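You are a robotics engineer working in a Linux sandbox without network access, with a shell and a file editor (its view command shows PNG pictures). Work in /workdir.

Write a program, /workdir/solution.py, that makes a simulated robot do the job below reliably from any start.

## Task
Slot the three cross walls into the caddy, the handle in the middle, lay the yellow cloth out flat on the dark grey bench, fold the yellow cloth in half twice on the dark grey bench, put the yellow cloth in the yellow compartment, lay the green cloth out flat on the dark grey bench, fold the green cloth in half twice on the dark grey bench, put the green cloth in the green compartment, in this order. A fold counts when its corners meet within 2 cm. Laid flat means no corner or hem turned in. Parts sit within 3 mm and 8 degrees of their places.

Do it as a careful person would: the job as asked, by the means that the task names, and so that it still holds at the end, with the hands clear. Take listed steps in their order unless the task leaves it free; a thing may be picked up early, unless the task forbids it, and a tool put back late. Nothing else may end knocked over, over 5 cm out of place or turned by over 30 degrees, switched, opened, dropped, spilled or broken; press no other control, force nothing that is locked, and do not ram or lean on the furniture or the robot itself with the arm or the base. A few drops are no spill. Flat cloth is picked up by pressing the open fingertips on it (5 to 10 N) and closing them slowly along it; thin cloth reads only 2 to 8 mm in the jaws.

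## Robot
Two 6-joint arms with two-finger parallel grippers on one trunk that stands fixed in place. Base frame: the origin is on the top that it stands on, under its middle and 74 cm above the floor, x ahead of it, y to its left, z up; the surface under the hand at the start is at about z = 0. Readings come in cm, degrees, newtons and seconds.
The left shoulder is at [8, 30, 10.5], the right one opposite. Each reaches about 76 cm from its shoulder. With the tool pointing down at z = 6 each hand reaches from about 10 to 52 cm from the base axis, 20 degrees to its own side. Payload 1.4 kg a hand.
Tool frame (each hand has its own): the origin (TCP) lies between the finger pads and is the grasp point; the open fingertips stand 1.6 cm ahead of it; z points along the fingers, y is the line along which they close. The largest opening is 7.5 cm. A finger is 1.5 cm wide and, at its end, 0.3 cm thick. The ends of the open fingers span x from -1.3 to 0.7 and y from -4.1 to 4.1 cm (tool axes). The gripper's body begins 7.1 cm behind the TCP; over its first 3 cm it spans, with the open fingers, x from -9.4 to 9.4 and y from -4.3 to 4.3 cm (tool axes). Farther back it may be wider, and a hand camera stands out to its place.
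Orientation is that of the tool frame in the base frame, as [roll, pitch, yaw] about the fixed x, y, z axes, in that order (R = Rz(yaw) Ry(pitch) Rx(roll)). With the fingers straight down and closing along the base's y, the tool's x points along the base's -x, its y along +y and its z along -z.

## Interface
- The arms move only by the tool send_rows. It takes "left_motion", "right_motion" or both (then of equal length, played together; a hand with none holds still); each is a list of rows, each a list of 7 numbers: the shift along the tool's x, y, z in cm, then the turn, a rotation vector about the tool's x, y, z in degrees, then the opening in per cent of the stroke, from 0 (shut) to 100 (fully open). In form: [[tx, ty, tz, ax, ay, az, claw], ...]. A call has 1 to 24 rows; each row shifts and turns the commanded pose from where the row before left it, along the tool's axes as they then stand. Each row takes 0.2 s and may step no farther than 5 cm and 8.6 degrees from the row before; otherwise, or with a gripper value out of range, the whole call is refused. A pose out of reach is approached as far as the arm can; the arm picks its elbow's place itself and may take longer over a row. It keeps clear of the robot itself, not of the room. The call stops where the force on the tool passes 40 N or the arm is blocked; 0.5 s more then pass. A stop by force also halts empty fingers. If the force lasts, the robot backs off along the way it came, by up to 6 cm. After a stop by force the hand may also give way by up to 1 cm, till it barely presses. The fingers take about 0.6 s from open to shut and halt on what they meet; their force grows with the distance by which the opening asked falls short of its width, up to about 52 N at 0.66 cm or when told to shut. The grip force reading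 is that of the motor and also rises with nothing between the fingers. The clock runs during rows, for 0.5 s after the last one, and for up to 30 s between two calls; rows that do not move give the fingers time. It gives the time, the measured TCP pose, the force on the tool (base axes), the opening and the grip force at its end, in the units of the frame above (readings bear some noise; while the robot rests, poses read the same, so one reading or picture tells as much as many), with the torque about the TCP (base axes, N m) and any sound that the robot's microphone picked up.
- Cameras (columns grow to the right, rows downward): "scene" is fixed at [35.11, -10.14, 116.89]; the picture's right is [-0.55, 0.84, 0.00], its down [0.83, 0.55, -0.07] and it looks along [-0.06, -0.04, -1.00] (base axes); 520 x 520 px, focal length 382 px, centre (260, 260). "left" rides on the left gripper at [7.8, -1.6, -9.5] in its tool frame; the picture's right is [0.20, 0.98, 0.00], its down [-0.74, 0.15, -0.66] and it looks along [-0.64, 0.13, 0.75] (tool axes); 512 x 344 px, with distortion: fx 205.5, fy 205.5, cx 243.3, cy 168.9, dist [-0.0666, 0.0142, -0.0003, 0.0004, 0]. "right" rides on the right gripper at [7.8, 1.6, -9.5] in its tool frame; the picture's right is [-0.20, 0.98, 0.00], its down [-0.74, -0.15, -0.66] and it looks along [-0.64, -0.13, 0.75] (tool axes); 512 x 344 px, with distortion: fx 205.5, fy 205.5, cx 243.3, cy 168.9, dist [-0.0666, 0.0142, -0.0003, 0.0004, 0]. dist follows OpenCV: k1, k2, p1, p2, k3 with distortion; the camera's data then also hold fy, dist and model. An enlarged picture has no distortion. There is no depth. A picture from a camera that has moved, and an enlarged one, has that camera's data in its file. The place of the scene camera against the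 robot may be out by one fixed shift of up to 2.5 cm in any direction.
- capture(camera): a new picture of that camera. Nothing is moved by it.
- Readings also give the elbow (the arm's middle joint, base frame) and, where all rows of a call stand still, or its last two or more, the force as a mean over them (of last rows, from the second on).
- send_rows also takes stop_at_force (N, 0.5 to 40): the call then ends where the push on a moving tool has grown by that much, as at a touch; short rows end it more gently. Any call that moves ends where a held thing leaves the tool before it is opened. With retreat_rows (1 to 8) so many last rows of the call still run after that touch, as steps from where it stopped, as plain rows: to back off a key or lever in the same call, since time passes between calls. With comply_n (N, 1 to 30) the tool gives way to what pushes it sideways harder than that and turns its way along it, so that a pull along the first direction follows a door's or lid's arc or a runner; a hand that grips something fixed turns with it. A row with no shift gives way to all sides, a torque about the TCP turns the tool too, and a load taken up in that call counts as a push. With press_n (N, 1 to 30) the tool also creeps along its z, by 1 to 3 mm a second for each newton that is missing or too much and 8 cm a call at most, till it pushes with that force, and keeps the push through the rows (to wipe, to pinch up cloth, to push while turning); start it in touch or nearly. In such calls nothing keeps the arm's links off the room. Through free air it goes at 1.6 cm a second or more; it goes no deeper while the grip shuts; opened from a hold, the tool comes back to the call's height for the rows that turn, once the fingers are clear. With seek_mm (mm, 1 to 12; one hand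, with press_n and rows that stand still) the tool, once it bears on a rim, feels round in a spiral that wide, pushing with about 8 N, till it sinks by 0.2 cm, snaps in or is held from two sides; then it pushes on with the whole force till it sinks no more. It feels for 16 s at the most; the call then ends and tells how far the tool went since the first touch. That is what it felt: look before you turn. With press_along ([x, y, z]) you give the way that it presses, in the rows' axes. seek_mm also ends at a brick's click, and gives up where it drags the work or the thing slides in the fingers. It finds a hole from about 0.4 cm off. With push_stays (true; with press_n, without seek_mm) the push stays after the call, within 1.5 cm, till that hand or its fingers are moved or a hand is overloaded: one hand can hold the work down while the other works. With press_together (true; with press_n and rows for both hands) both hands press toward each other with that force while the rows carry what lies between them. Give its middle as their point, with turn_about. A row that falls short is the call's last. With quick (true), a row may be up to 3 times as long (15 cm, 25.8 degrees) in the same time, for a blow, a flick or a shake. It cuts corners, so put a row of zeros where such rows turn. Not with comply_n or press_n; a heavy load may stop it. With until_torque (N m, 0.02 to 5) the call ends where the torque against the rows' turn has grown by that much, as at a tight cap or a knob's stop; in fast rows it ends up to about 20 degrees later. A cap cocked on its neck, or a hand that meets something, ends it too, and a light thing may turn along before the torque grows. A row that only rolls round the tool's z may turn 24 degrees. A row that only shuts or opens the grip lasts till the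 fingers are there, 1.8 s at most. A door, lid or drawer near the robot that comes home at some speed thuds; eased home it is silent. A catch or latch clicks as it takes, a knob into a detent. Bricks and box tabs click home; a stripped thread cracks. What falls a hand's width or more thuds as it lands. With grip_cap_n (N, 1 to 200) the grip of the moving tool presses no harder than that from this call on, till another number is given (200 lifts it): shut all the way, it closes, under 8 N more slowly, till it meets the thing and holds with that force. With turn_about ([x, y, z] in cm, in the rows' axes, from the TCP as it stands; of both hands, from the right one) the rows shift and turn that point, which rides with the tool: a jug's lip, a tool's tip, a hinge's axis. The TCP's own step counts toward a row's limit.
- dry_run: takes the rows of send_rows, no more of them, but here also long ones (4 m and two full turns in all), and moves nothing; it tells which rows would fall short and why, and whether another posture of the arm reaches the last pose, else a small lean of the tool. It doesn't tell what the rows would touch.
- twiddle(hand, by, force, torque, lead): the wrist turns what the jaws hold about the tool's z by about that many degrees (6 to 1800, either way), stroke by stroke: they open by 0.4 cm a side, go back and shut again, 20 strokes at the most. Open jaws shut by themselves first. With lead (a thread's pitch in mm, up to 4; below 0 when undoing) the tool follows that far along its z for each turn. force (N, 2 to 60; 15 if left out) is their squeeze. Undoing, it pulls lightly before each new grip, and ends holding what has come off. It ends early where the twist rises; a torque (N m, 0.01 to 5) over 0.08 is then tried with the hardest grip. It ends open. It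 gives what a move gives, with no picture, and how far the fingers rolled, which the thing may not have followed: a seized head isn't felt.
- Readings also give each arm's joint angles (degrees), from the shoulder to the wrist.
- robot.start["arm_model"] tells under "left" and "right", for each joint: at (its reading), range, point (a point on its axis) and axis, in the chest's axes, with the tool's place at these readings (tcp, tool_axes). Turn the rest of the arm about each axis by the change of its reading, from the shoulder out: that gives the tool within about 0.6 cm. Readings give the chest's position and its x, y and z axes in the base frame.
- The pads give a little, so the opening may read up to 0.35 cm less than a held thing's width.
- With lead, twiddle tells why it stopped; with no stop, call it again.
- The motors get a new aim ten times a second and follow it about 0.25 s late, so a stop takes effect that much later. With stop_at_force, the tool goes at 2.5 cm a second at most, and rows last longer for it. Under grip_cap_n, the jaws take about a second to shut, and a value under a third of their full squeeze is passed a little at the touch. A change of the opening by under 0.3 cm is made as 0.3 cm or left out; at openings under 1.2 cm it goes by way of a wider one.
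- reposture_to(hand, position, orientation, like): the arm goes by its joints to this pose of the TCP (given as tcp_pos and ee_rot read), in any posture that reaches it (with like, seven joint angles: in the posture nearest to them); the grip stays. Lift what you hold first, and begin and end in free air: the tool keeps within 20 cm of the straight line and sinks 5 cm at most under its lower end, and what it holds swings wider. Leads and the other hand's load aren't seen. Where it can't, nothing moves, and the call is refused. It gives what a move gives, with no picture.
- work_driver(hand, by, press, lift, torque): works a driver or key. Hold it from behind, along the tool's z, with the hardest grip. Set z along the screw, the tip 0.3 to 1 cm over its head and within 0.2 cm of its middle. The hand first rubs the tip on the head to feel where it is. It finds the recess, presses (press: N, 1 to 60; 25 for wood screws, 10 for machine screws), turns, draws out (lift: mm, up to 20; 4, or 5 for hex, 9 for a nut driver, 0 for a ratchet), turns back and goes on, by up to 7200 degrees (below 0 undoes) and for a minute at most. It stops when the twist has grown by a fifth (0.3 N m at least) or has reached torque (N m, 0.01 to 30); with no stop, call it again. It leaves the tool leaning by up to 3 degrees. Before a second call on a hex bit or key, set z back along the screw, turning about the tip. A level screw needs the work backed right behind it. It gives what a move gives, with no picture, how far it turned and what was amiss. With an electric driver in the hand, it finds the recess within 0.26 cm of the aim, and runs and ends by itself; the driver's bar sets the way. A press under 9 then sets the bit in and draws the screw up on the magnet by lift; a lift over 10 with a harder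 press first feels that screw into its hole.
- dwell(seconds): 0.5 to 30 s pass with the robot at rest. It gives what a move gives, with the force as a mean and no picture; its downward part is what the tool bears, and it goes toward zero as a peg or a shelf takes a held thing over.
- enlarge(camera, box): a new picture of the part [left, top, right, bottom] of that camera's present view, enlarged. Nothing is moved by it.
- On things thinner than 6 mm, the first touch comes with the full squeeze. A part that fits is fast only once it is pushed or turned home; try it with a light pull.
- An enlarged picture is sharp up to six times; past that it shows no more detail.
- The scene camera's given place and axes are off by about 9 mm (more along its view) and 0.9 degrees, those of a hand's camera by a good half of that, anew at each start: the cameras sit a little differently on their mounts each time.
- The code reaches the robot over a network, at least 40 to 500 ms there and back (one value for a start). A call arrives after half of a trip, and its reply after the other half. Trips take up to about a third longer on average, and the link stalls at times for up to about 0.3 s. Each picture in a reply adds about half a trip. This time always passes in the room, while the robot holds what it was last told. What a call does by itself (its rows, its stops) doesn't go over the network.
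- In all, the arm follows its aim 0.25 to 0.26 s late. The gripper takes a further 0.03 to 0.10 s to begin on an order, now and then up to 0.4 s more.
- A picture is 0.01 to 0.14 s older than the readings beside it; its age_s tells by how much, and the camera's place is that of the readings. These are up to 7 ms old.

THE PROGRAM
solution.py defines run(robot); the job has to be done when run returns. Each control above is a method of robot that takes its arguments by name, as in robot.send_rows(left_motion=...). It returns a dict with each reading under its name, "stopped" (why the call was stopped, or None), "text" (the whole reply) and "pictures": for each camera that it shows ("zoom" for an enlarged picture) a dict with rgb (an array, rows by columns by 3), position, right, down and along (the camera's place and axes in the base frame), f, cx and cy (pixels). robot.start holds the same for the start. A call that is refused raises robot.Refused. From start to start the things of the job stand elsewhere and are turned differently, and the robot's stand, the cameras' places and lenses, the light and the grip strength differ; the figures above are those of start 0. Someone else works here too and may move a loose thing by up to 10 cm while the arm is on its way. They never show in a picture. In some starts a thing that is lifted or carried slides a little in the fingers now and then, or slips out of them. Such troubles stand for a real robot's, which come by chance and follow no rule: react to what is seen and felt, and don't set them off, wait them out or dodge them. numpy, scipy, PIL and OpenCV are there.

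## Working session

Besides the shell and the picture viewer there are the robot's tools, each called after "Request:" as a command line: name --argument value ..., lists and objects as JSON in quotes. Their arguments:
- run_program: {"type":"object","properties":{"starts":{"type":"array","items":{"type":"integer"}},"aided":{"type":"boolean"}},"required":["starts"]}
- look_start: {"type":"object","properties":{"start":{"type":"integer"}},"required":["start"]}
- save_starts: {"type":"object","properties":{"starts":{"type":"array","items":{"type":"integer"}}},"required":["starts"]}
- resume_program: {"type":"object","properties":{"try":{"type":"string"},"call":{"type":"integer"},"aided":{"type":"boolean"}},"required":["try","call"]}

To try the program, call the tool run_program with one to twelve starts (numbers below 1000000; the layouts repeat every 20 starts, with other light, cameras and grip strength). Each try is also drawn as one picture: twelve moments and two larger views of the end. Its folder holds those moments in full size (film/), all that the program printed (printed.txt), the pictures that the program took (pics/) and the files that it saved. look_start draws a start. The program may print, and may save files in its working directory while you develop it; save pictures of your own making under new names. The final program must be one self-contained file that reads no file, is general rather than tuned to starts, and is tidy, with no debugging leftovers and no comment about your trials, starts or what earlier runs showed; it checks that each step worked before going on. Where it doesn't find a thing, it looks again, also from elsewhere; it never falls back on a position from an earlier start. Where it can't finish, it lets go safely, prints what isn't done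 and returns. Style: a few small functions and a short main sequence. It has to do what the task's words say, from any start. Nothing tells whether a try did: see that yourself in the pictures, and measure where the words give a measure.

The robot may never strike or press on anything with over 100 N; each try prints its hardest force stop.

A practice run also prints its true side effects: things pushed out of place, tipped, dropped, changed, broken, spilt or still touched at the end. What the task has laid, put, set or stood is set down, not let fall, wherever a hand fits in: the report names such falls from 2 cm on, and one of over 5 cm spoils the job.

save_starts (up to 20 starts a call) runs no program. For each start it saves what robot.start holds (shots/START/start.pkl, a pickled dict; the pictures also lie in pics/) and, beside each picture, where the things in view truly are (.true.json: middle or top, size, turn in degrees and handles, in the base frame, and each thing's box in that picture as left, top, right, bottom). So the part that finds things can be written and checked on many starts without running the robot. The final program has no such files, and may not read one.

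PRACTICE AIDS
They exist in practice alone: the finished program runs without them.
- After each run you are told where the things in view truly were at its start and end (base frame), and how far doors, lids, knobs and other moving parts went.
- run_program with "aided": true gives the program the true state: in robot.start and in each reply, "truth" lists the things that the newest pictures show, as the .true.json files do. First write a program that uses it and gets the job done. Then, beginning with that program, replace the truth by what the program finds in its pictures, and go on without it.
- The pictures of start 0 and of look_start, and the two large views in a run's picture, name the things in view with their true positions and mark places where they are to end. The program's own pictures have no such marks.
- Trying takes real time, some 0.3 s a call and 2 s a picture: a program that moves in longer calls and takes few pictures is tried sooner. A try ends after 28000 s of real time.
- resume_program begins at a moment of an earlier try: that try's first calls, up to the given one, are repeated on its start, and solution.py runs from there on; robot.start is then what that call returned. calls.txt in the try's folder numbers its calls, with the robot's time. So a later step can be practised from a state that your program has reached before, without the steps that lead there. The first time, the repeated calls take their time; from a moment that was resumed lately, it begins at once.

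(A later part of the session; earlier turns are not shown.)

```bash
cd /workdir; cat src/a_head.py src/b_arm.py src/c_view.py
```

```text
"""Slot the cross walls into the caddy, then fold both cloths twice and put each in its compartment.

Lengths are in cm and angles in degrees, in the robot's base frame.
"""
import contextlib
import copy
import itertools

import cv2
import numpy as np
from scipy import ndimage, optimize
from scipy.spatial.transform import Rotation

X, Y, UP = np.eye(3)


class Trouble(Exception):
    """A step that cannot be done or did not work."""


class Stopped(Trouble):
    """A move that the robot cut short."""


class Lost(Trouble):
    """A thing that is not where it was thought to be."""


class Slipped(Stopped):
    """A held thing left the fingers."""


def unit(v):
    return np.asarray(v, float) / max(np.linalg.norm(v), 1e-9)


def heading(deg):
    return np.array([np.cos(np.radians(deg)), np.sin(np.radians(deg)), 0.])


def bearing(v):
    return np.degrees(np.arctan2(v[1], v[0]))


def wrap(deg, period=360):
    return (deg + period / 2) % period - period / 2


def at(p, z=0.):
    return np.array([p[0], p[1], z], float)


def dist(p, q):
    return float(np.hypot(p[0] - q[0], p[1] - q[1]))


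def turn(vector):
    return Rotation.from_rotvec(vector, degrees=True).as_matrix()


def turn_of(matrix):
    return Rotation.from_matrix(matrix).as_rotvec(degrees=True)


def tool(yaw, lean=0.):
    """Tool axes with the fingers leaning by `lean` toward `yaw`, the camera behind them."""
    c, s = np.cos(np.radians(lean)), np.sin(np.radians(lean))
    ahead = heading(yaw)
    return np.column_stack([-c * ahead - s * UP, np.cross(UP, ahead), s * ahead - c * UP])


ORIGIN = np.zeros(3), np.eye(3)


def carried(pose, start, end):
    """Where a pose (point, axes) gets to when it rides along from pose `start` to pose `end`."""
    twist = end[1] @ start[1].T
    return end[0] + twist @ (pose[0] - start[0]), twist @ pose[1]


def raised(pose, by):
    return pose[0] + by * UP, pose[1]


class Placed:
    """Something with an `origin` and `axes`."""

    @property
    def pose(self):
        return self.origin, self.axes

    def placed(self, origin, axes):
        other = copy.copy(self)
        other.origin, other.axes = np.array(origin, float), axes
        return other

    def carried(self, start, end):
        return self.placed(*carried(self.pose, start, end))


# ---------------------------------------------------------------- arms

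LINKS = np.array([26.4, 25.22, 7.4])
SHOULDER, HAND, HAND_OFFSET, TIP, STROKE, ELBOW_BEND = 2., 16.63, 4.4, 1.6, 7.5, 13.77
JOINT_LOW = np.array([-145, -88, ELBOW_BEND, -88, -88, -118])
JOINT_HIGH = np.array([145, 118, 175, 88, 88, 118])
GIVE = np.array([.41, .41, .41, 3.3, 3.3, 3.3])  # degrees that a joint yields to 1 N cm per degree
SAG = np.array([[0, 0, 0], [.13, .08, .03], [0, .06, .02], [0, 0, .25], [0, 0, 0], [0, 0, 0]])


def link_angles(q):
    return np.radians([q[1], q[1] + q[2] - ELBOW_BEND, q[1] + q[2] + q[3]])


def forward(base, q):
    """The fingertip point and tool axes at these joint angles."""
    angles = link_angles(q)
    wrist = base + (SHOULDER + LINKS @ np.sin(angles)) * heading(q[0]) + LINKS @ np.cos(angles) * UP
    axes = turn(q[0] * UP) @ Rotation.from_euler('YXZ', [q[1] + q[2] + q[3], -q[4], q[5]], degrees=True).as_matrix()
    return wrist + axes @ [HAND_OFFSET, 0, HAND + TIP], axes


def inverse(base, tip, axes):
    """The joint angles for a pose; a point too far away gives a straight elbow."""
    upper, fore, link = LINKS
    z, wrist = axes[:, 2], tip - axes @ [HAND_OFFSET, 0, HAND + TIP] - base
    out = unit(at(wrist))
    pitch = np.arctan2(z @ out, z[2]) % (2 * np.pi)
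    a, b = wrist @ out - SHOULDER - link * np.sin(pitch), wrist[2] - link * np.cos(pitch)
    elbow = np.arccos(np.clip((a * a + b * b - upper ** 2 - fore ** 2) / (2 * upper * fore), -1, 1))
    shoulder = np.arctan2(a, b) - np.arctan2(fore * np.sin(elbow), upper + fore * np.cos(elbow))
    x = np.cos(pitch) * out - np.sin(pitch) * UP
    q = np.degrees([np.arctan2(out[1], out[0]), shoulder, elbow, pitch - shoulder - elbow,
                    np.arcsin(z[1] * out[0] - z[0] * out[1]), np.arctan2(-axes[:, 1] @ x, axes[:, 0] @ x)])
    return q + [0, 0, ELBOW_BEND, -ELBOW_BEND, 0, 0]


def trailing(q, side):
    """How far each joint stays behind its command: by its load, and by its friction in the way it turns."""
    reach = LINKS @ np.sin(link_angles(q))
    return (np.array([.12 * side, -.13 - .006 * reach, -.04, 0, .007 * q[4], .14 * side]),
            np.array([.33, .1 + .029 * reach, .92, .95, .95, .82]))


class Arm:
    """One arm. A pose is (fingertip point, tool axes) as it truly is, once `error` has been measured."""

    def __init__(self, robot, name):
        self.robot, self.name, self.reply = robot, name, robot.start
        self.side = 1 if name == 'left' else -1
        self.base = np.array([6., 30. * self.side, 10.5])
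        self.error = np.zeros(15)  # joint offsets, shift of the base, shift and turn of the camera
        self.opening, self.push = self.width, 0.  # push: the force with which it is to bear down
        self.eye = View(robot.start['pictures'][name]).carried(self.reading, ORIGIN)
        self.anchor()

    def read(self, what):
        return np.array(self.reply[f'{self.name}_{what}'])

    @property
    def width(self):
        return float(self.read('gripper_width'))

    @property
    def reading(self):
        axes = Rotation.from_euler('xyz', self.read('ee_rot'), degrees=True).as_matrix()
        return self.read('tcp_pos') + TIP * axes[:, 2], axes

    @property
    def pose(self):
        return self.true(self.reading)

    def true(self, reading):
        q = inverse(self.base, *reading)
        return forward(self.base + self.error[6:9], q + self.error[:6] + SAG @ np.sin(link_angles(q)))

    def joints(self, tip, axes):
        """What the joints read at a true pose."""
        q = inverse(self.base + self.error[6:9], tip, axes)
        return q - self.error[:6] - SAG @ np.sin(link_angles(q))

    def margin(self, tip, axes):
        """Degrees left to the nearest joint limit."""
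        q = self.joints(tip, axes)
        return min((q - JOINT_LOW).min(), (JOINT_HIGH - q).min(), q[2] - ELBOW_BEND - 10)

    def anchor(self):
        """Make the commanded pose a known one: the present pose."""
        tip, axes = self.command = self.reading
        self.aim, self.lead, self.push = self.pose, np.zeros(6), 0.
        try:
            self.reply = self.robot.reposture_to(
                hand=self.name, position=(tip - TIP * axes[:, 2]).tolist(),
                orientation=Rotation.from_matrix(axes).as_euler('xyz', degrees=True).tolist())
        except self.robot.Refused:
            pass

    def attitude(self, tip, axes):
        """The tool's lean outward, lean sideways and roll, as seen from the arm's base."""
        local = turn([0, -180, 0]) @ turn(-bearing(tip - self.base) * UP) @ axes
        return Rotation.from_matrix(local).as_euler('YXZ', degrees=True) * [-1, 1, 1]

    def reaching(self, tip, attitude):
        """The pose with this attitude, leant farther out and rolled back where the joints need it."""
        out, side, roll = attitude
        while out < 80:
            axes = turn(bearing(tip - self.base) * UP) @ Rotation.from_euler(
                'YXZ', [180 - out, side, roll], degrees=True).as_matrix()
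            q = self.joints(tip, axes)
            if abs(q[5]) > JOINT_HIGH[5] - 2 and abs(roll) > 1:
                roll -= np.sign(roll)
            elif q[3] > JOINT_HIGH[3] - 2 or q[2] < ELBOW_BEND + 12:
                out += .5
            elif self.margin(tip, axes) > 1.9:
                return tip, axes
            else:
                break
        raise Trouble(f'the {self.name} hand cannot reach {tip.round(1)}')

    def between(self, start, end, count):
        """Poses and openings along the straight line between two stops."""
        a, b = self.attitude(*start[:2]), self.attitude(*end[:2])
        return [(*self.reaching(start[0] + t * (end[0] - start[0]), a + t * (b - a)), start[2] + t * (end[2] - start[2]))
                for t in np.arange(1, count + 1) / count]

    def row(self, q):
        """The row that takes the commanded pose to these joint readings."""
        (p, a), (r, b) = self.command, forward(self.base, np.clip(q, JOINT_LOW + .5, JOINT_HIGH - .5))
        self.command = r, b
        shift = a.T @ (r - TIP * b[:, 2] - p + TIP * a[:, 2])
        return [*shift.round(5).tolist(), *turn_of(a.T @ b).round(5).tolist(), float(np.clip(100 * self.opening / STROKE, 0, 100))]

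    def rows(self, poses):
        """Rows through the poses; each joint is led by its dead band in the way it turns."""
        rows, last = [], self.joints(*self.aim)
        for tip, axes, self.opening in poses:
            q = self.joints(tip, axes)
            load, band = trailing(q, self.side)
            self.lead = self.lead + np.clip(np.clip(self.lead + 8 * (q - last), -band, band) - self.lead, -1, 1)
            rise = np.array([forward(self.base, q + step)[0][2] - forward(self.base, q - step)[0][2] for step in np.eye(6) / 2])
            rows.append(self.row(q + load + self.lead - self.push * GIVE * rise))
            last, self.aim = q, (tip, axes)
        return rows

    def move(self, *stops, **how):
        drive({self: stops}, **how)

    def route(self, tip, axes, height, opening=None):
        """Stops that lead up to `height`, round the arm's base and down to the pose."""
        start = self.aim[0]
        ends = np.array([[dist(p, self.base), bearing(p - self.base), *self.attitude(p, a)]
                         for p, a in (self.aim, (tip, axes))])
        stops = [(at(start, max(start[2], height)),)]
        for t in np.linspace(0, 1, max(4, int(np.ptp(ends[:, 1]) / 20)))[1:]:
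            radius, angle, *attitude = ends[0] + t * (ends[1] - ends[0])
            z = max(height, start[2] + t * (tip[2] - start[2]))
            stops.append((*self.reaching(at(self.base + radius * heading(angle), z), attitude), opening))
        return stops + [(tip, axes)]


def send(rows, **options):
    """Play rows for one arm or both; a stop leaves the commanded pose unknown, so it is set anew."""
    arms = list(rows)
    for i in range(0, len(rows[arms[0]]), 24):
        reply = arms[0].robot.send_rows(**{a.name + '_motion': rows[a][i:i + 24] for a in arms}, **options)
        for arm in arms:
            arm.reply = reply
        if reply['stopped'] or 'out of reach' in reply['text']:
            arrived = not reply['stopped'] and all(len(rows[a]) <= i + 24 and np.linalg.norm(a.pose[0] - a.aim[0]) < 1.5 for a in arms)
            for arm in arms:
                arm.opening = rows[arm][-1 if arrived else i][6] * STROKE / 100
                arm.anchor()
            if arrived:
                return
            why = str(reply['stopped'] or 'a pose was out of reach')
            raise (Slipped if 'left the tool' in why else Stopped)(why)


def drive(plans, step=3.4, spin=6., grip=2.5, **options):
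    """Move arms together through stops (tip, axes, opening); None keeps what was before."""
    paths = {arm: [(*arm.aim, arm.opening)] for arm in plans}
    for stops in itertools.zip_longest(*plans.values(), fillvalue=()):
        ends = {arm: tuple(old if new is None else new for old, new in zip(paths[arm][-1], (*stop, None, None, None)))
                for arm, stop in zip(plans, stops)}
        count = 1
        while True:
            legs = {arm: arm.between(paths[arm][-1], ends[arm], count) for arm in plans}
            need = max(max(np.linalg.norm(b[0] - a[0]) / step, np.linalg.norm(turn_of(a[1].T @ b[1])) / spin,
                           abs(b[2] - a[2]) / grip)
                       for arm in plans for a, b in zip(paths[arm][-1:] + legs[arm], legs[arm]))
            if need <= 1.001 or count > 150:
                break
            count = int(np.ceil(count * need - .001))
        for arm in plans:
            paths[arm] += legs[arm]
    send({arm: arm.rows(paths[arm][1:]) for arm in plans}, **options)


def settle(*arms, within=.15, tries=3):
    """Work the arms, in free air, up to the poses they were aimed at."""
    for _ in range(tries):
        rows = {}
        for arm in arms:
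            off, twist = arm.aim[0] - arm.pose[0], turn_of(arm.aim[1] @ arm.pose[1].T)
            if np.linalg.norm(off) < within and np.linalg.norm(twist) < 4 * within:
                continue
            goal, now, start = arm.joints(*arm.aim), arm.joints(*arm.pose), inverse(arm.base, *arm.command)
            load, band = trailing(goal, arm.side)
            lag, way = start - now - load, np.sign(goal - now)
            arm.lead = np.where(abs(goal - now) > .12, way * np.clip(way * lag, band, 2.2 * band), .5 * lag)
            rows[arm] = [arm.row(start + t * (goal + load + arm.lead - start)) for t in (.5, 1, 1)]
        if not rows:
            return
        send(rows)


# ---------------------------------------------------------------- cameras


class View(Placed):
    """A picture and its camera."""

    def __init__(self, picture):
        self.rgb = np.ascontiguousarray(picture['rgb'], np.uint8)
        self.origin = np.array(picture['position'], float)
        self.axes = Rotation.from_matrix(np.column_stack([picture[k] for k in ('right', 'down', 'along')])).as_matrix()
        self.focal = np.array([picture['f'], picture.get('fy', picture['f'])], float)
        self.centre = np.array([picture['cx'], picture['cy']], float) - .5
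        self.lens = np.array(picture.get('dist', np.zeros(5)), float)
        self.size = np.array(self.rgb.shape[1::-1])

    def bend(self, q):
        """Lens distortion of normalised picture points."""
        k1, k2, p1, p2, k3 = self.lens
        x, y = q[..., 0], q[..., 1]
        r = np.minimum(x * x + y * y, 4)
        return np.stack([x * k + 2 * p1 * x * y + p2 * (r + 2 * x * x), y * k + p1 * (r + 2 * y * y) + 2 * p2 * x * y], -1)

    def pixels(self, points):
        local = (np.asarray(points) - self.origin) @ self.axes
        return self.centre + self.focal * self.bend(local[..., :2] / np.maximum(local[..., 2:], 1e-3))

    def rays(self, pixels):
        goal = q = (np.asarray(pixels) - self.centre) / self.focal
        for _ in range(12):
            q = q + goal - self.bend(q)
        return np.concatenate([q, np.ones_like(q[..., :1])], -1) @ self.axes.T

    def ground(self, pixels, z=0.):
        rays = self.rays(pixels)
        return self.origin + rays * (z - self.origin[2]) / rays[..., 2:]

    def holds(self, pixels, border=1):
        return ((pixels >= border) & (pixels <= self.size - 1 - border)).all(-1)

    def sample(self, points, image=None):
        """The colours (or the values of `image`) seen at a two-dimensional array of points."""
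        pixels = np.clip(self.pixels(points), -9, 9999).astype(np.float32)
        return cv2.remap(self.rgb if image is None else image, pixels[..., 0], pixels[..., 1], cv2.INTER_LINEAR)


def true_eye(arm):
    """The hand's camera as it truly sits on the tool."""
    return arm.eye.carried(ORIGIN, (arm.error[9:12], turn(arm.error[12:])))


def reading_of(arm, view):
    """What the arm read when its camera took this picture."""
    return carried(ORIGIN, arm.eye.pose, view.pose)


def mounted(arm, view):
    """A hand camera's picture, with the camera where it truly was."""
    return view.placed(*true_eye(arm).carried(ORIGIN, arm.true(reading_of(arm, view))).pose)


def capture(robot, camera):
    return View(robot.capture(camera=camera)['pictures'][camera])


def enlarge(robot, camera, view, points):
    """A new picture of the part of `view` that holds the points."""
    pixels = view.pixels(points).reshape(-1, 2)
    half = np.clip((np.ptp(pixels, axis=0) / view.size).max() / 2, 1 / 12, 1 / 2) * view.size
    middle = np.clip((pixels.min(0) + pixels.max(0)) / 2, half, view.size - half)
    box = [int(round(v)) for v in (*(middle - half), *(middle + half))]
    return View(robot.enlarge(camera=camera, box=box)['pictures']['zoom'])


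def look(arm, points=None):
    """A new picture from the hand, enlarged round the points."""
    if points is None:
        return mounted(arm, capture(arm.robot, arm.name))
    eye = true_eye(arm).carried(ORIGIN, arm.pose)
    return enlarge(arm.robot, arm.name, eye, points).carried(arm.eye.carried(ORIGIN, arm.reading).pose, eye.pose)


def viewpoint(arm, points, merit, leans=(10, 25, 40), clear=0.):
    """A pose on the arm's own side from which its camera shows the points, along a line of sight of high `merit`."""
    middle, found = points.mean(0), []
    for radius, angle, height in itertools.product(range(20, 51, 5), range(-110, 111, 10), (11, 18)):
        tip = at(arm.base + radius * heading(angle), height)
        if tip[1] * arm.side < 11 or dist(tip, (0, 0)) < 22 or min(dist(tip, p) for p in points) < clear:
            continue
        for lean, skew in itertools.product(leans, (-50, -25, 0, 25, 50)):
            pose = tip, tool(bearing(middle - tip) + skew, lean)
            view = arm.eye.carried(ORIGIN, pose)
            pixels, way = view.pixels(points), middle - view.origin
            shown = view.holds(pixels, 10) & (pixels[:, 1] < np.clip(abs(pixels[:, 0] - view.centre[0]) + 90, 125, 230))
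            if dist(view.origin, arm.base) > 13:
                found.append((shown.mean() + merit(unit(way)) - np.linalg.norm(way) / 100, len(found), pose))
    return next(pose for _, _, pose in sorted(found, reverse=True) if arm.margin(*pose) > 6)
```

```bash
cd /workdir; cat src/f_cell.py src/g_walls.py src/z_dev.py
```

```text
class Cell:
    """The robot and what it knows of the things on the bench."""

    def __init__(self, robot):
        self.robot = robot
        self.arms = self.left, self.right = Arm(robot, 'left'), Arm(robot, 'right')
        self.scene = self.given = View(robot.start['pictures']['scene'])
        self.caddy = self.rest = self.watched = None  # watched: the caddy as the left camera sees it
        self.waiting, self.slotted = list(PLACES), []  # the walls in the rest and in the caddy

    def overhead(self, points=None):
        """A new picture from the scene camera, enlarged round the points."""
        view = capture(self.robot, 'scene') if points is None else enlarge(self.robot, 'scene', self.scene, points)
        return view.carried(self.given.pose, self.scene.pose)

    def stand_aside(self, right=-65., left=-5., radius=25.):
        """Draw the hands in toward these bearings from their bases."""
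        drive({arm: arm.route(*arm.reaching(at(arm.base + radius * heading(angle), 14), (5, 0, 0)), 13)
               for arm, angle in zip(self.arms, (left, right))})

    def slot(self, index, flip=0):
        """The wall for a slot (-1, 0 or 1) at its place."""
        wall = END_WALL if index else HANDLE_WALL
        return wall.placed(self.caddy.point(index * PITCH, 0, .5), self.caddy.axes @ turn((90 + flip) * UP))

    def screens(self):
        """What may hide a thing from a camera."""
        return [hand_of(arm) for arm in self.arms] + [self.slot(index) for index in self.slotted]

    def locate(self, view, body, others=(), shift=1., turn_by=2.5):
        """The thing on the bench where this picture shows it."""
        found, share = fit(view, body, on_bench(body, shift, turn_by, .25, .4), [*self.screens(), *others])
        note(f'   locate share {share:.2f} moved {found.origin - body.origin} {turn_of(found.axes @ body.axes.T)}')  # dev
        keep(view, [found], self.screens() + list(others))  # dev
        if share < SEEN:
            raise Lost('a part is not where it was')
        return found

    def search(self, what, spot):
        """What `spot` finds in a scene picture, with the arms out of the way here or there."""
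        for right, left in ((-65, -5), (-100, 30), (10, -5)):
            self.stand_aside(right, left)
            found = spot(self.overhead())
            if found is not None:
                return found
        raise Trouble(f'{what} was not found')

    def find_caddy(self):
        rough = self.search('the caddy', spot_caddy)
        self.caddy = upright(self.locate(self.overhead(rough.corners()), rough, turn_by=4))

    def find_rest(self):
        self.rest = self.search('the wall rest', lambda view: spot_rest(view, self.caddy, self.waiting))

    def persist(self, step, *what):
        """Do a step; if it fails, lift the hands, look anew where things are and try again."""
        for _ in range(2):
            try:
                return step(self, *what)
            except (Trouble, self.robot.Refused) as trouble:
                note('RETRY', step.__name__, repr(trouble))  # dev
                self.lift_hands()
                self.find_caddy()
                self.find_rest()
        return step(self, *what)

    def let_go(self):
        """Set down what the hands still hold, open them and lift them."""
        for arm in self.arms:
            arm.anchor()
            if arm.opening == 0 and arm.width > HELD:
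                with contextlib.suppress(Trouble):
                    arm.move((at(arm.aim[0], 1.5),), step=1, stop_at_force=10)
            with contextlib.suppress(Trouble):
                arm.move((None, None, max(arm.opening, 3)), grip=1)
        self.lift_hands()

    def lift_hands(self):
        for arm in self.arms:
            arm.anchor()
            arm.move((at(arm.aim[0], max(arm.aim[0][2], 12)),), step=1.5)


def survey(cell):
    """Measure, on the caddy, how far the arms and the cameras are off."""
    for attempt in range(3):
        rough = (attempt == 0 and spot_caddy(cell.scene)) or cell.search('the caddy', spot_caddy)
        rough, _ = fit(cell.overhead() if attempt else cell.scene, rough, on_bench(rough, 1.5, 3, 2, .6))
        seen, share = fit(cell.overhead(rough.corners()), rough, on_bench(rough, .4, 1, 1.5, .6))
        sightings = []
        for toward, lean in ((115, 15), (80, 40), (40, 10)):
            drive({arm: arm.route(*viewpoint(arm, seen.edges(6)[0], lambda way: -abs(wrap(bearing(way) + arm.side * toward)) / 60,
                                             [lean]), 13) for arm in cell.arms})
            sightings += [Sighting(arm, capture(cell.robot, arm.name), upright(seen)) for arm in cell.arms]
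        cell.caddy, misfits = solve_errors(cell.arms, sightings, upright(seen))
        note(f'survey share {share:.2f} {A(*[s.share for s in sightings])} misfits {A(*misfits)} caddy {cell.caddy.origin} {turn_of(cell.caddy.axes)[2]:.2f}')  # dev
        for arm in cell.arms:
            arm.aim = arm.pose
            note(f'   {arm.name} {arm.error}')  # dev
        if share > SEEN and sorted(misfits)[-2] < 4:
            cell.scene = cell.scene.carried(seen.pose, cell.caddy.pose)
            return
    raise Trouble('the cameras do not agree on the caddy')


# ---------------------------------------------------------------- the walls

HOVER, WALL_OPENING, WALL_WIDTHS = 4.6, 2.6, (.25, .7)
BACK = -15.  # the hand keeps in front of this x, clear of the room's wall


def holds_wall(arm):
    return arm.opening == 0 and WALL_WIDTHS[0] < arm.width < WALL_WIDTHS[1]


def plan_grasp(cell, wall, goal):
    """The cost, the hand's pose on the wall and the turns of wall and goal, for the best grasp that suits both; or None."""
    arm, found = cell.right, []
    spots = [(0, 0, 3.7), (2, 0, 3.7)] if wall.high[:, 2].max() > 4 else [(0, 0, 1.8)]
    for spot, lean, *flips in itertools.product(spots, range(0, 46, 3), (0, 180), (0, 180)):
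        grasp = np.array(spot), tool(0, lean)
        ends = [(body.origin, body.axes @ turn(flip * UP)) for body, flip in zip((wall, goal), flips)]
        poses = [carried(grasp, ORIGIN, end) for end in ends]
        margin = min(arm.margin(*raised(pose, height)) for pose in poses for height in (0, HOVER + 1))
        lenses = [arm.eye.carried(ORIGIN, pose).origin for pose in poses]
        room = min(min(dist(lens, arm.base) - 9.8, cell.caddy.gap(lens) - 3) for lens in lenses)
        if margin > 4 and room > 0:
            found.append((lean + 30 * spot[0] + 10 * max(2 - room, 0) + max(18 - margin, 0), grasp, *flips))
    return min(found, key=lambda plan: plan[0], default=None)


def grip(arm, holder, pose, look_at, opening, widths):
    """Close the fingers at `pose` on a part of `holder`, corrected by what `look_at` makes of the hand's picture."""
    arm.move(*arm.route(*raised(pose, HOVER), 12, opening))
    pose = carried(pose, holder.pose, look_at(look(arm)).pose)
    arm.move(*arm.route(*raised(pose, 2.5), 0)[-2:], step=2)
    arm.move(pose, step=1.3)
    settle(arm, tries=1)
    log(arm, 'before grip')  # dev
    arm.move((None, None, 0), (None, None, 0), grip=1.5)
    log(arm, 'gripped')  # dev
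    if not widths[0] < arm.width < widths[1]:
        arm.move((None, None, opening), ())
        raise Lost('the fingers missed')
    return pose


def watch_slot(cell, goal):
    """Bring the left camera to where it sees the slot from the side, and find the caddy in its picture."""
    arm, corners = cell.left, np.r_[goal.corners(), goal.corners() + 7 * UP]
    arm.move(*arm.route(*viewpoint(arm, corners, lambda way: 2 * min(abs(way @ goal.axes[:, 1]), .7), clear=13), 13, 0))
    cell.watched = cell.caddy
    for points, off in ((None, .6), (np.r_[corners + 5 * X, corners - 5 * X], .15)):
        view = look(arm, points)
        cell.watched, share = fit(view, cell.watched, freedoms(view.origin, off * np.eye(3), 2 * off * np.eye(3)), cell.screens())
        note(f'   watch share {share:.2f} {cell.watched.origin - cell.caddy.origin} {turn_of(cell.watched.axes @ cell.caddy.axes.T)}')  # dev
        keep(view, [cell.watched], cell.screens())  # dev


def sight_wall(cell, wall, caddy, doubt=1.):
    """The wall, which is in or over the caddy, where the left camera shows it along its length and in height."""
    corners = np.r_[wall.corners() + doubt * UP, wall.corners() * [1, 1, 0]]
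    view = look(cell.left, np.r_[corners + 4 * X, corners - 4 * X])
    others = [wall.carried(caddy.pose, cell.watched.pose), *cell.screens()]
    fits = [fit(view, cell.watched, on_bench(cell.watched, off, off), others) for off in (.04, .4)]
    cell.watched, caddy_share = fits[fits[1][1] > 1.15 * fits[0][1]]
    keep(view, [cell.watched], others)  # dev
    view = view.carried(cell.watched.pose, caddy.pose)
    along, across, up = wall.axes.T
    ways = freedoms(cell.right.pose[0], [.6 * doubt * along, .03 * across, .4 * doubt * up], [2.5 * doubt * across, .2 * up])
    found, share, pivot = wall, 0., (cell.right.pose[0], np.eye(3))
    for tilt in (0, -3, 3, -7, 7, -11, 11):
        if abs(tilt) < 4 or share < 1.5 * SEEN:
            tilted = wall.carried(pivot, (pivot[0], turn(tilt * doubt * across)))
            found, share = max((found, share), fit(view, tilted, ways, [caddy, *cell.screens()]), key=lambda each: each[1])
            note(f'    tilt {tilt} share {share:.2f}')  # dev
    note(f'   shares {fits[0][1]:.2f} {fits[1][1]:.2f} {share:.2f} moved {(found.origin - wall.origin) @ wall.axes} {turn_of(wall.axes.T @ found.axes)}')  # dev
    keep(view, [found], [caddy] + cell.screens())  # dev
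    if share < SEEN:
        raise Lost('the wall is not to be seen')
    return found


def in_plane(wall, goal):
    """The wall, put in the plane of its slot."""
    tip, axes = carried(wall.pose, goal.pose, ORIGIN)
    return wall.placed(*carried((tip * [1, 0, 1], turn(turn_of(axes) * Y)), ORIGIN, goal.pose))


def offset_of(wall, goal):
    """How far the wall's worse end is from its goal along its length, across it and in height."""
    return np.abs([(wall.point(end, 0, 0) - goal.point(end, 0, 0)) @ goal.axes for end in (-10, 10)]).max(0)


def level_wall(cell, wall, gripped):
    """Press a wall that has tilted in the fingers on a free part of the bench, till it sits level again."""
    def room(stand):
        return min(body.gap(stand.point(x, 0, 2)) for body in (cell.caddy, cell.rest) for x in range(-18, 13, 3))

    arm, level = cell.right, wall.placed(gripped.axes @ (wall.origin @ wall.axes), gripped.axes)
    stands = [level.placed(at(arm.base + 32 * heading(angle)), turn(angle * UP)) for angle in range(30, -31, -5)]
    pose = carried(ORIGIN, level.pose, max(stands, key=lambda stand: min(room(stand), 6)).pose)
    note('  levelling', pose[0])  # dev
    arm.move(*arm.route(*raised(pose, 7), pose[0][2] + 11), step=2.5, spin=5)
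    arm.move(pose, step=.7)
    bear([arm], PRESS)
    log(arm, 'levelled')  # dev
    bear([arm], 0)
    return level


def align_wall(cell, wall, goal):
    """Bring the held wall right over its slot; gives the wall in the hand's axes and the caddy as the hand sees it."""
    arm = cell.right
    for attempt in range(5):
        caddy, pose = cell.locate(look(arm), cell.caddy, [wall.carried(ORIGIN, arm.pose)]), arm.pose
        if attempt == 1:
            wall = sight_wall(cell, wall.carried(ORIGIN, pose), caddy).carried(pose, ORIGIN)
        held, over = wall.carried(ORIGIN, pose), goal.placed(*raised(goal.carried(cell.caddy.pose, caddy.pose).pose, HOVER))
        note(f'  align off {offset_of(held, over)} true {true_wall(cell, goal)}')  # dev
        if attempt and (offset_of(held, over) < (.25, .2, .6)).all():
            break
        arm.move(carried(pose, held.pose, over.pose), step=1.5, spin=3)
        settle(arm, within=.1, tries=2)
    return wall, caddy


def enter_slot(cell, wall, seat, caddy, drift, twist):
    """Lower the held wall, swaying it across the slot's mouth; tells whether both its ends went in."""
    arm, across = cell.right, seat.axes[:, 1]
    tip, axes = carried(ORIGIN, wall.pose, seat.pose)
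    arm.move((tip + 2 * UP - drift * across, axes), step=.5)
    log(arm, 'mouth')  # dev
    sways = (1.9, 1, 1), (1.8, -1, -1), (1.7, 1, -1), (1.6, -1, 1), (1.3, 0, 0), (.9, 0, 0)
    arm.move(*[(tip + height * UP + (.45 * sway - drift) * across, turn(twist * swing * UP) @ axes)
               for height, sway, swing in sways], step=.4)
    log(arm, 'half down')  # dev
    if arm.pose[0][2] > tip[2] + 2.1:
        return False
    seen = sight_wall(cell, in_plane(wall.carried(ORIGIN, arm.pose), seat), caddy)
    note(f'  half off {offset_of(seen, seat)} {(seen.origin - seat.origin) @ seat.axes} true {true_wall(cell, seat)}')  # dev
    return offset_of(seen, seat)[2] < 2.1


def sink_wall(cell, wall, goal, seat):
    """Let the wall sink in its slots; while one end stays up, shift it toward the other. Tells whether it is home."""
    arm = cell.right
    for _ in range(4):
        arm.move((None, None, WALL_OPENING), (), raised(carried(ORIGIN, wall.pose, seat.pose), .4), grip=1)
        caddy = cell.locate(look(arm), cell.caddy, [seat])
        seat = goal.carried(cell.caddy.pose, caddy.pose)
        seen = sight_wall(cell, seat.placed(*raised(seat.pose, .4)), caddy, 1.2)
        back, front = (seen.point(end, 0, 0)[2] - seat.origin[2] for end in (-9, 9))
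        note(f'  sunk {back:.2f} {front:.2f} {(seen.origin - seat.origin) @ seat.axes} true {true_wall(cell, seat)}')  # dev
        if max(back, front) < .5:
            return True
        arm.move(raised(carried(ORIGIN, wall.pose, seat.pose), .4))
        arm.move((None, None, 0), (), grip=1.5)
        arm.move((arm.aim[0] + .8 * np.sign(back - front) * seat.axes[:, 0],), (), step=.2)
    return False


def seat_wall(cell, gripped, index, flip):
    """Bring a wall (given in the hand's axes, as it was gripped) home in its slot."""
    arm, goal, wall, drift = cell.right, cell.slot(index, flip), gripped, 0.
    watch_slot(cell, goal)
    tip, axes = carried(ORIGIN, wall.pose, goal.pose)
    arm.move(*arm.route(tip + (HOVER + 3) * UP, axes, tip[2] + 10), step=2.5, spin=5)
    if not holds_wall(arm):
        arm.move((tip + HOVER * UP, None, WALL_OPENING))
        if sink_wall(cell, wall, goal, goal.carried(cell.caddy.pose, cell.locate(look(arm), cell.caddy, [goal]).pose)):
            return
        arm.move((tip + (HOVER + 1) * UP,), step=1)
    for attempt in range(9):
        arm.move((), (), (), ())
        wall = sight_wall(cell, wall.carried(ORIGIN, arm.pose), cell.caddy, 2.5).carried(arm.pose, ORIGIN)
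        if np.linalg.norm(turn_of(gripped.axes.T @ wall.axes)) > 6.5:
            wall = level_wall(cell, wall, gripped)
            tip, axes = carried(ORIGIN, wall.pose, goal.pose)
            arm.move(*arm.route(tip + (HOVER + 3) * UP, axes, tip[2] + 10), step=2.5, spin=5)
            continue
        wall, caddy = align_wall(cell, wall, goal)
        seat = goal.carried(cell.caddy.pose, caddy.pose)
        if enter_slot(cell, wall, seat, caddy, drift, min(2 * attempt, 2.5)) and sink_wall(cell, wall, goal, seat):
            return
        held = wall.carried(ORIGIN, arm.pose)
        seat = goal.carried(cell.caddy.pose, cell.locate(look(arm), cell.caddy, [held]).pose)
        drift = np.clip(drift + .6 * (held.origin - seat.origin) @ seat.axes[:, 1], -.6, .6)
        note(f'  stuck drift {drift:.2f} true {true_wall(cell, goal)}')  # dev
        tip, axes = carried(ORIGIN, wall.pose, seat.pose)
        arm.move((tip + 2 * UP, axes), (tip + (HOVER + 1) * UP,), step=1)
    raise Trouble('a wall does not go down in its slot')


def choose_wall(cell, index):
    """The place in the rest of a wall for this slot, and the plan for it; an awkward rest is set straight first."""
    for attempt in range(2):
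        plans = {place: plan for place in cell.waiting if bool(place) == bool(index)
                 if (plan := plan_grasp(cell, PLACES[place].placed(cell.rest.point(0, place, .5), cell.rest.axes), cell.slot(index)))}
        if plans:
            return min(plans.items(), key=lambda item: item[1][0])
        if attempt or not index:
            raise Trouble('no grasp suits both the rest and the slot')
        place = at([30, cell.caddy.origin[1] - 25])
        move_rest(cell, place, [angle for angle in range(0, 360, 20)
                                if plan_grasp(cell, END_WALL.placed(place + .5 * UP, turn(angle * UP)), cell.slot(index))])


def take_wall(cell, index):
    """Lift a wall for this slot out of the rest; gives it in the hand's axes, and the turn that it is to have in the slot."""
    arm = cell.right
    place, (_, grasp, turned, flip) = choose_wall(cell, index)
    note(f'== slot {index} place {place} grasp {grasp[0]} lean {np.degrees(np.arcsin(grasp[1][0, 2])):.0f}')  # dev
    start = cell.rest.point(0, place, .5), cell.rest.axes @ turn(turned * UP)
    pose = grip(arm, cell.rest, carried(grasp, ORIGIN, start), lambda view: cell.locate(view, cell.rest, [cell.caddy]),
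                WALL_OPENING, WALL_WIDTHS)
    arm.move(raised(pose, HOVER), step=1.5)
    cell.waiting.remove(place)
    cell.rest = rest_with(cell.waiting).placed(*cell.rest.pose)
    return PLACES[place].carried(grasp, ORIGIN), flip


def slot_wall(cell, index):
    """Take a wall from the rest and put it in this slot."""
    wall, flip = cell.persist(take_wall, index)
    cell.persist(seat_wall, wall, index, flip)
    cell.right.move(raised(cell.right.aim, 6), step=2)
    cell.slotted.append(index)
    note(f'  released {true_wall(cell, cell.slot(index))}')  # dev


def move_rest(cell, place, angles=range(0, 360, 15)):
    """Carry the rest, by one of its rails, to this place and one of these angles."""
    arm, rest, found = cell.right, cell.rest, []
    for rail, yaw, lean, goal in itertools.product((-4.8, 4.8), (-90, 90), (0, 10, 20), [turn(a * UP) for a in angles]):
        grasp = np.array([rail, 0, .75]), tool(yaw, lean)
        poses = [carried(grasp, ORIGIN, end) for end in (rest.pose, (place, goal))]
        margin = min(arm.margin(*pose) for pose in poses)
        room = min(min(dist(pose[0], arm.base) - 6, dist(arm.eye.carried(ORIGIN, pose).origin, arm.base)) for pose in poses)
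        rolls = [arm.attitude(*pose)[2] for pose in poses]
        back = min(tip[0] - abs(axes[0]) @ [9.4, 4.3, 0] for tip, axes in poses)
        found.append((min(margin, 6) + min(room, 14) + 3 * min(back - BACK, 0) - lean / 10 - np.ptp(rolls) / 90, len(found), *poses))
    _, _, start, end = max(found)
    note(f'== move rest {start[0]} {arm.attitude(*start)} -> {end[0]} {arm.attitude(*end)}')  # dev
    pose = grip(arm, rest, start, lambda view: cell.locate(view, rest, [cell.caddy]), 3.6, (1.2, 2))
    try:
        arm.move(*arm.route(*raised(end, 1), 2.6), step=2, spin=4)
        arm.move(raised(end, -.1), step=.8)
    finally:
        cell.rest = upright(rest.carried(start, arm.pose))
        arm.move((at(arm.aim[0], end[0][2] - .1),), (None, None, 3.6), (None, None, 3.6), (at(arm.aim[0], 6.7),), step=2, grip=1)
        cell.rest = upright(cell.locate(look(arm), cell.rest, [cell.caddy]))
import time, pickle, builtins, traceback
np.set_printoptions(precision=2, suppress=True, linewidth=200)
T0=time.time(); DEV={'n':0,'truth':{},'t':0,'calls':0}
def note(*a): builtins.print(*a,file=open('log.txt','a'))
def A(*v): return np.array(v,float)
class Spy:
    def __init__(s,robot): s.r=robot; s.start=robot.start; s.Refused=robot.Refused; s.see(robot.start)
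    def see(s,r):
        if r.get('truth') is not None and r.get('pictures'):
            DEV['truth']=r['truth']
            for t in r['truth']:
                if t['name'] in ('cloth caddy','wall rest'):
                    now=np.r_[t['centre'][:2],t['yaw']]; old=DEV.setdefault(t['name'],now)
                    if dist(now,old)>.45 or abs(wrap(now[2]-old[2]))>1.5: note('   SHIFT',t['name'],old,now,'call',DEV['calls']); DEV[t['name']]=now
        DEV['t']=r.get('t',DEV['t'])
    def __getattr__(s,k):
        def f(**kw):
            DEV['calls']+=1
            r=getattr(s.r,k)(**kw); s.see(r)
            if r.get('stopped'): note('   STOP',DEV['calls'],str(r['stopped'])[:150])
            if 'out of reach' in r.get('text',''): note('   TEXT',DEV['calls'],[l[:500] for l in r['text'].split('\n') if 'reach' in l])
            return r
        return f
def log(a,what=''):
    p,R=a.pose
    note(f"  {what} {a.name[0]} t={DEV['t']} c={DEV['calls']} real={time.time()-T0:.0f} tip={p} d={p-a.aim[0]} dR={turn_of(R@a.aim[1].T).round(1)} F={a.read('wrist_force')} w={a.width}")
def things(name): return [t for t in DEV['truth'] if t['name']==name]
def true_wall(cell,goal):
    W=things('end wall')+things('handle wall'); C=things('cloth caddy')
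    if not W or not C: return None
    w=min(W,key=lambda t:dist(t['centre'],goal.origin)); c=C[0]; R=turn(wrap(c['yaw']-90,180)*UP)
    d=(A(*w['centre'])-at(c['centre']))@R; d[0]=wrap(d[0],PITCH); d[2]-=.5+w['size'][2]/2
    return f"{d} yaw {wrap(w['yaw']-c['yaw'],180):.0f} tilt {w['tilt']} z {w['foot_top_z']} caddy {c['centre'][:2]} {c['yaw']}"
def keep_image(im,tag=''):
    DEV['n']+=1; cv2.imwrite(f"k{DEV['n']:03d}_{DEV['calls']}{tag}.jpg",np.ascontiguousarray(im[...,::-1]))
def keep(v,bodies,others=()):
    im=v.rgb.copy()
    for b in bodies:
        for u in outline(v,b,list(others),.4)[1]:
            x,y=u.round().astype(int); im[y,x]=(255,0,255)
    keep_image(im)
def safe(f,*a,**k):
    try: return f(*a,**k)
    except Trouble as e: note('   TROUBLE',e)
def true_cloth(cell,colour,patch=None):
    T=things(colour+' cloth'); C=things('cloth caddy') or [DEV.get('cad')]
    if not T: return 'unseen'
    c=DEV['cad']=C[0]; t=T[0]
    P=np.array([carried((A(*p),np.eye(3)),(at(c['centre']),turn(wrap(c['yaw']-90,180)*UP)),cell.caddy.pose)[0] for p in t['own_corners']])
    D=sorted(np.linalg.norm(a-b) for a,b in itertools.combinations(P,2))
    s=f"TRUE open {t['lies_open']} top {t['top_z']} d {A(*D).round(1)} corners {' '.join(str(p.round(1)) for p in P)}"
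    if patch is not None and D[0]>20: s+=f" err {A(*[min(dist(p,q) for p in P) for q in patch.corners]).round(1)}"
    return s
PAR={}
def keep_patch(v,patch,marks=None):
    DEV['view']=v; g=ground_grid(patch.origin-22,patch.origin+22,.11)[::-1,::-1]; im=v.sample(g)
    if marks is None and patch.size.max()<18: cv2.imwrite(f"p{DEV['n']+1:03d}.png",v.sample(patch.origin+ground_grid((-10,-10),(10,10),.07,.5)@patch.axes.T)[...,::-1])
    for c in patch.corners if marks is None else marks: cv2.circle(im,tuple(int(x) for x in ((g[0,0]-c)[1::-1]/.11)),3,(255,0,255),1)
    keep_image(im,'c' if marks is None else 'n')
class _P(pickle.Pickler):
    def persistent_id(s,o):
        if isinstance(o,type) and globals().get(o.__name__) is o: return o.__name__
        if isinstance(o,Spy): return 'ROBOT'
def _new(c): return c.__new__(c)
class _P2(_P):
    def reducer_override(s,o):
        if not isinstance(o,type) and globals().get(type(o).__name__) is type(o): return (object.__new__,(type(o),),o.__dict__)
        return NotImplemented
def mark(cell,name,**extra):
    note(f"## {name} call {DEV['calls']+DEV.get('base',0)} t={DEV['t']}")
    with open(f'cp_{name}.pkl','wb') as f: _P2(f).dump((cell,extra,DEV['calls']+DEV.get('base',0),DEV.get('cad')))
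def restore(robot,run,name):
    spy=Spy(robot)
    class U(pickle.Unpickler):
        def persistent_load(s,k): return spy if k=='ROBOT' else globals()[k]
    import glob
    cell,extra,DEV['base'],DEV['cad']=U(open(f'/workdir/runs/{run}/cp_{name}.pkl','rb')).load()
    for a in cell.arms: a.__dict__.setdefault('push',0.)
    DEV["cell"]=cell; return cell,extra
def true_corners(cell,colour):
    T=things(colour+' cloth'); C=things('cloth caddy') or [DEV.get('cad')]
    if not T: return None
    c=DEV['cad']=C[0]
    return np.array([carried((A(*p),np.eye(3)),(at(c['centre']),turn(wrap(c['yaw']-90,180)*UP)),cell.caddy.pose)[0] for p in T[0]['own_corners']])
def zoom(arm,tag):
    p=arm.pose[0]; keep_image(look(arm,np.array([p+A(x,y,z) for x in (-7,7) for y in (-4,4) for z in (-3,3)])).rgb,tag)
def tr(tag,arms=(),close=False):
    import json
    frame=DEV['F']
    cell=DEV['cell']; colour=DEV['colour']
    for a in arms:
        if close and len(arms)>1: zoom(a,tag[:2]+a.name[0])
        else: keep_image(look(a).rgb,tag[:2]+a.name[0])
    if not things(colour+' cloth') or (not arms and tag in ('ironed',)): cell.overhead()
    P=true_corners(cell,colour)
    if P is None: return note('  ',tag,'unseen')
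    T=turn(frame[1]*UP); P=(P-at(frame[0]))@T
    D=sorted(np.linalg.norm(a-b) for a,b in itertools.combinations(P,2))
    note(f"   {tag:8s} w {A(*[a.width for a in cell.arms])} d {A(*D).round(1)} P {' '.join(str(p.round(1)) for p in P)}")
    d=dict(tag=tag,stage=DEV.get('stage'),colour=colour,par=dict(PAR),n=DEV['n'],P=P,tips=[(a.pose[0]-at(frame[0]))@T for a in cell.arms],w=[a.width for a in cell.arms],top=things(colour+' cloth')[0]['top_z'])
    open('rec.jsonl','a').write(json.dumps(d,default=lambda o:np.round(o,2).tolist())+'\n')
def resume(robot,runs):
    import glob,re
    t=robot.start['t']; c=[]
    for r in runs:
        for f in glob.glob(f'/workdir/runs/{r}_start*/log.txt'):
            for m in re.finditer(r'^## (\S+) call (\d+) t=(\S+)',open(f).read(),re.M): c.append((abs(float(m[3])-t),f.split('/')[-2],m[1]))
    _,run,name=min(c); note('resumed',run,name,t,_)
    cell,extra=restore(robot,run,name); DEV['colour']='green' if 'green' in name else 'yellow'
    return cell,extra,run,name
```

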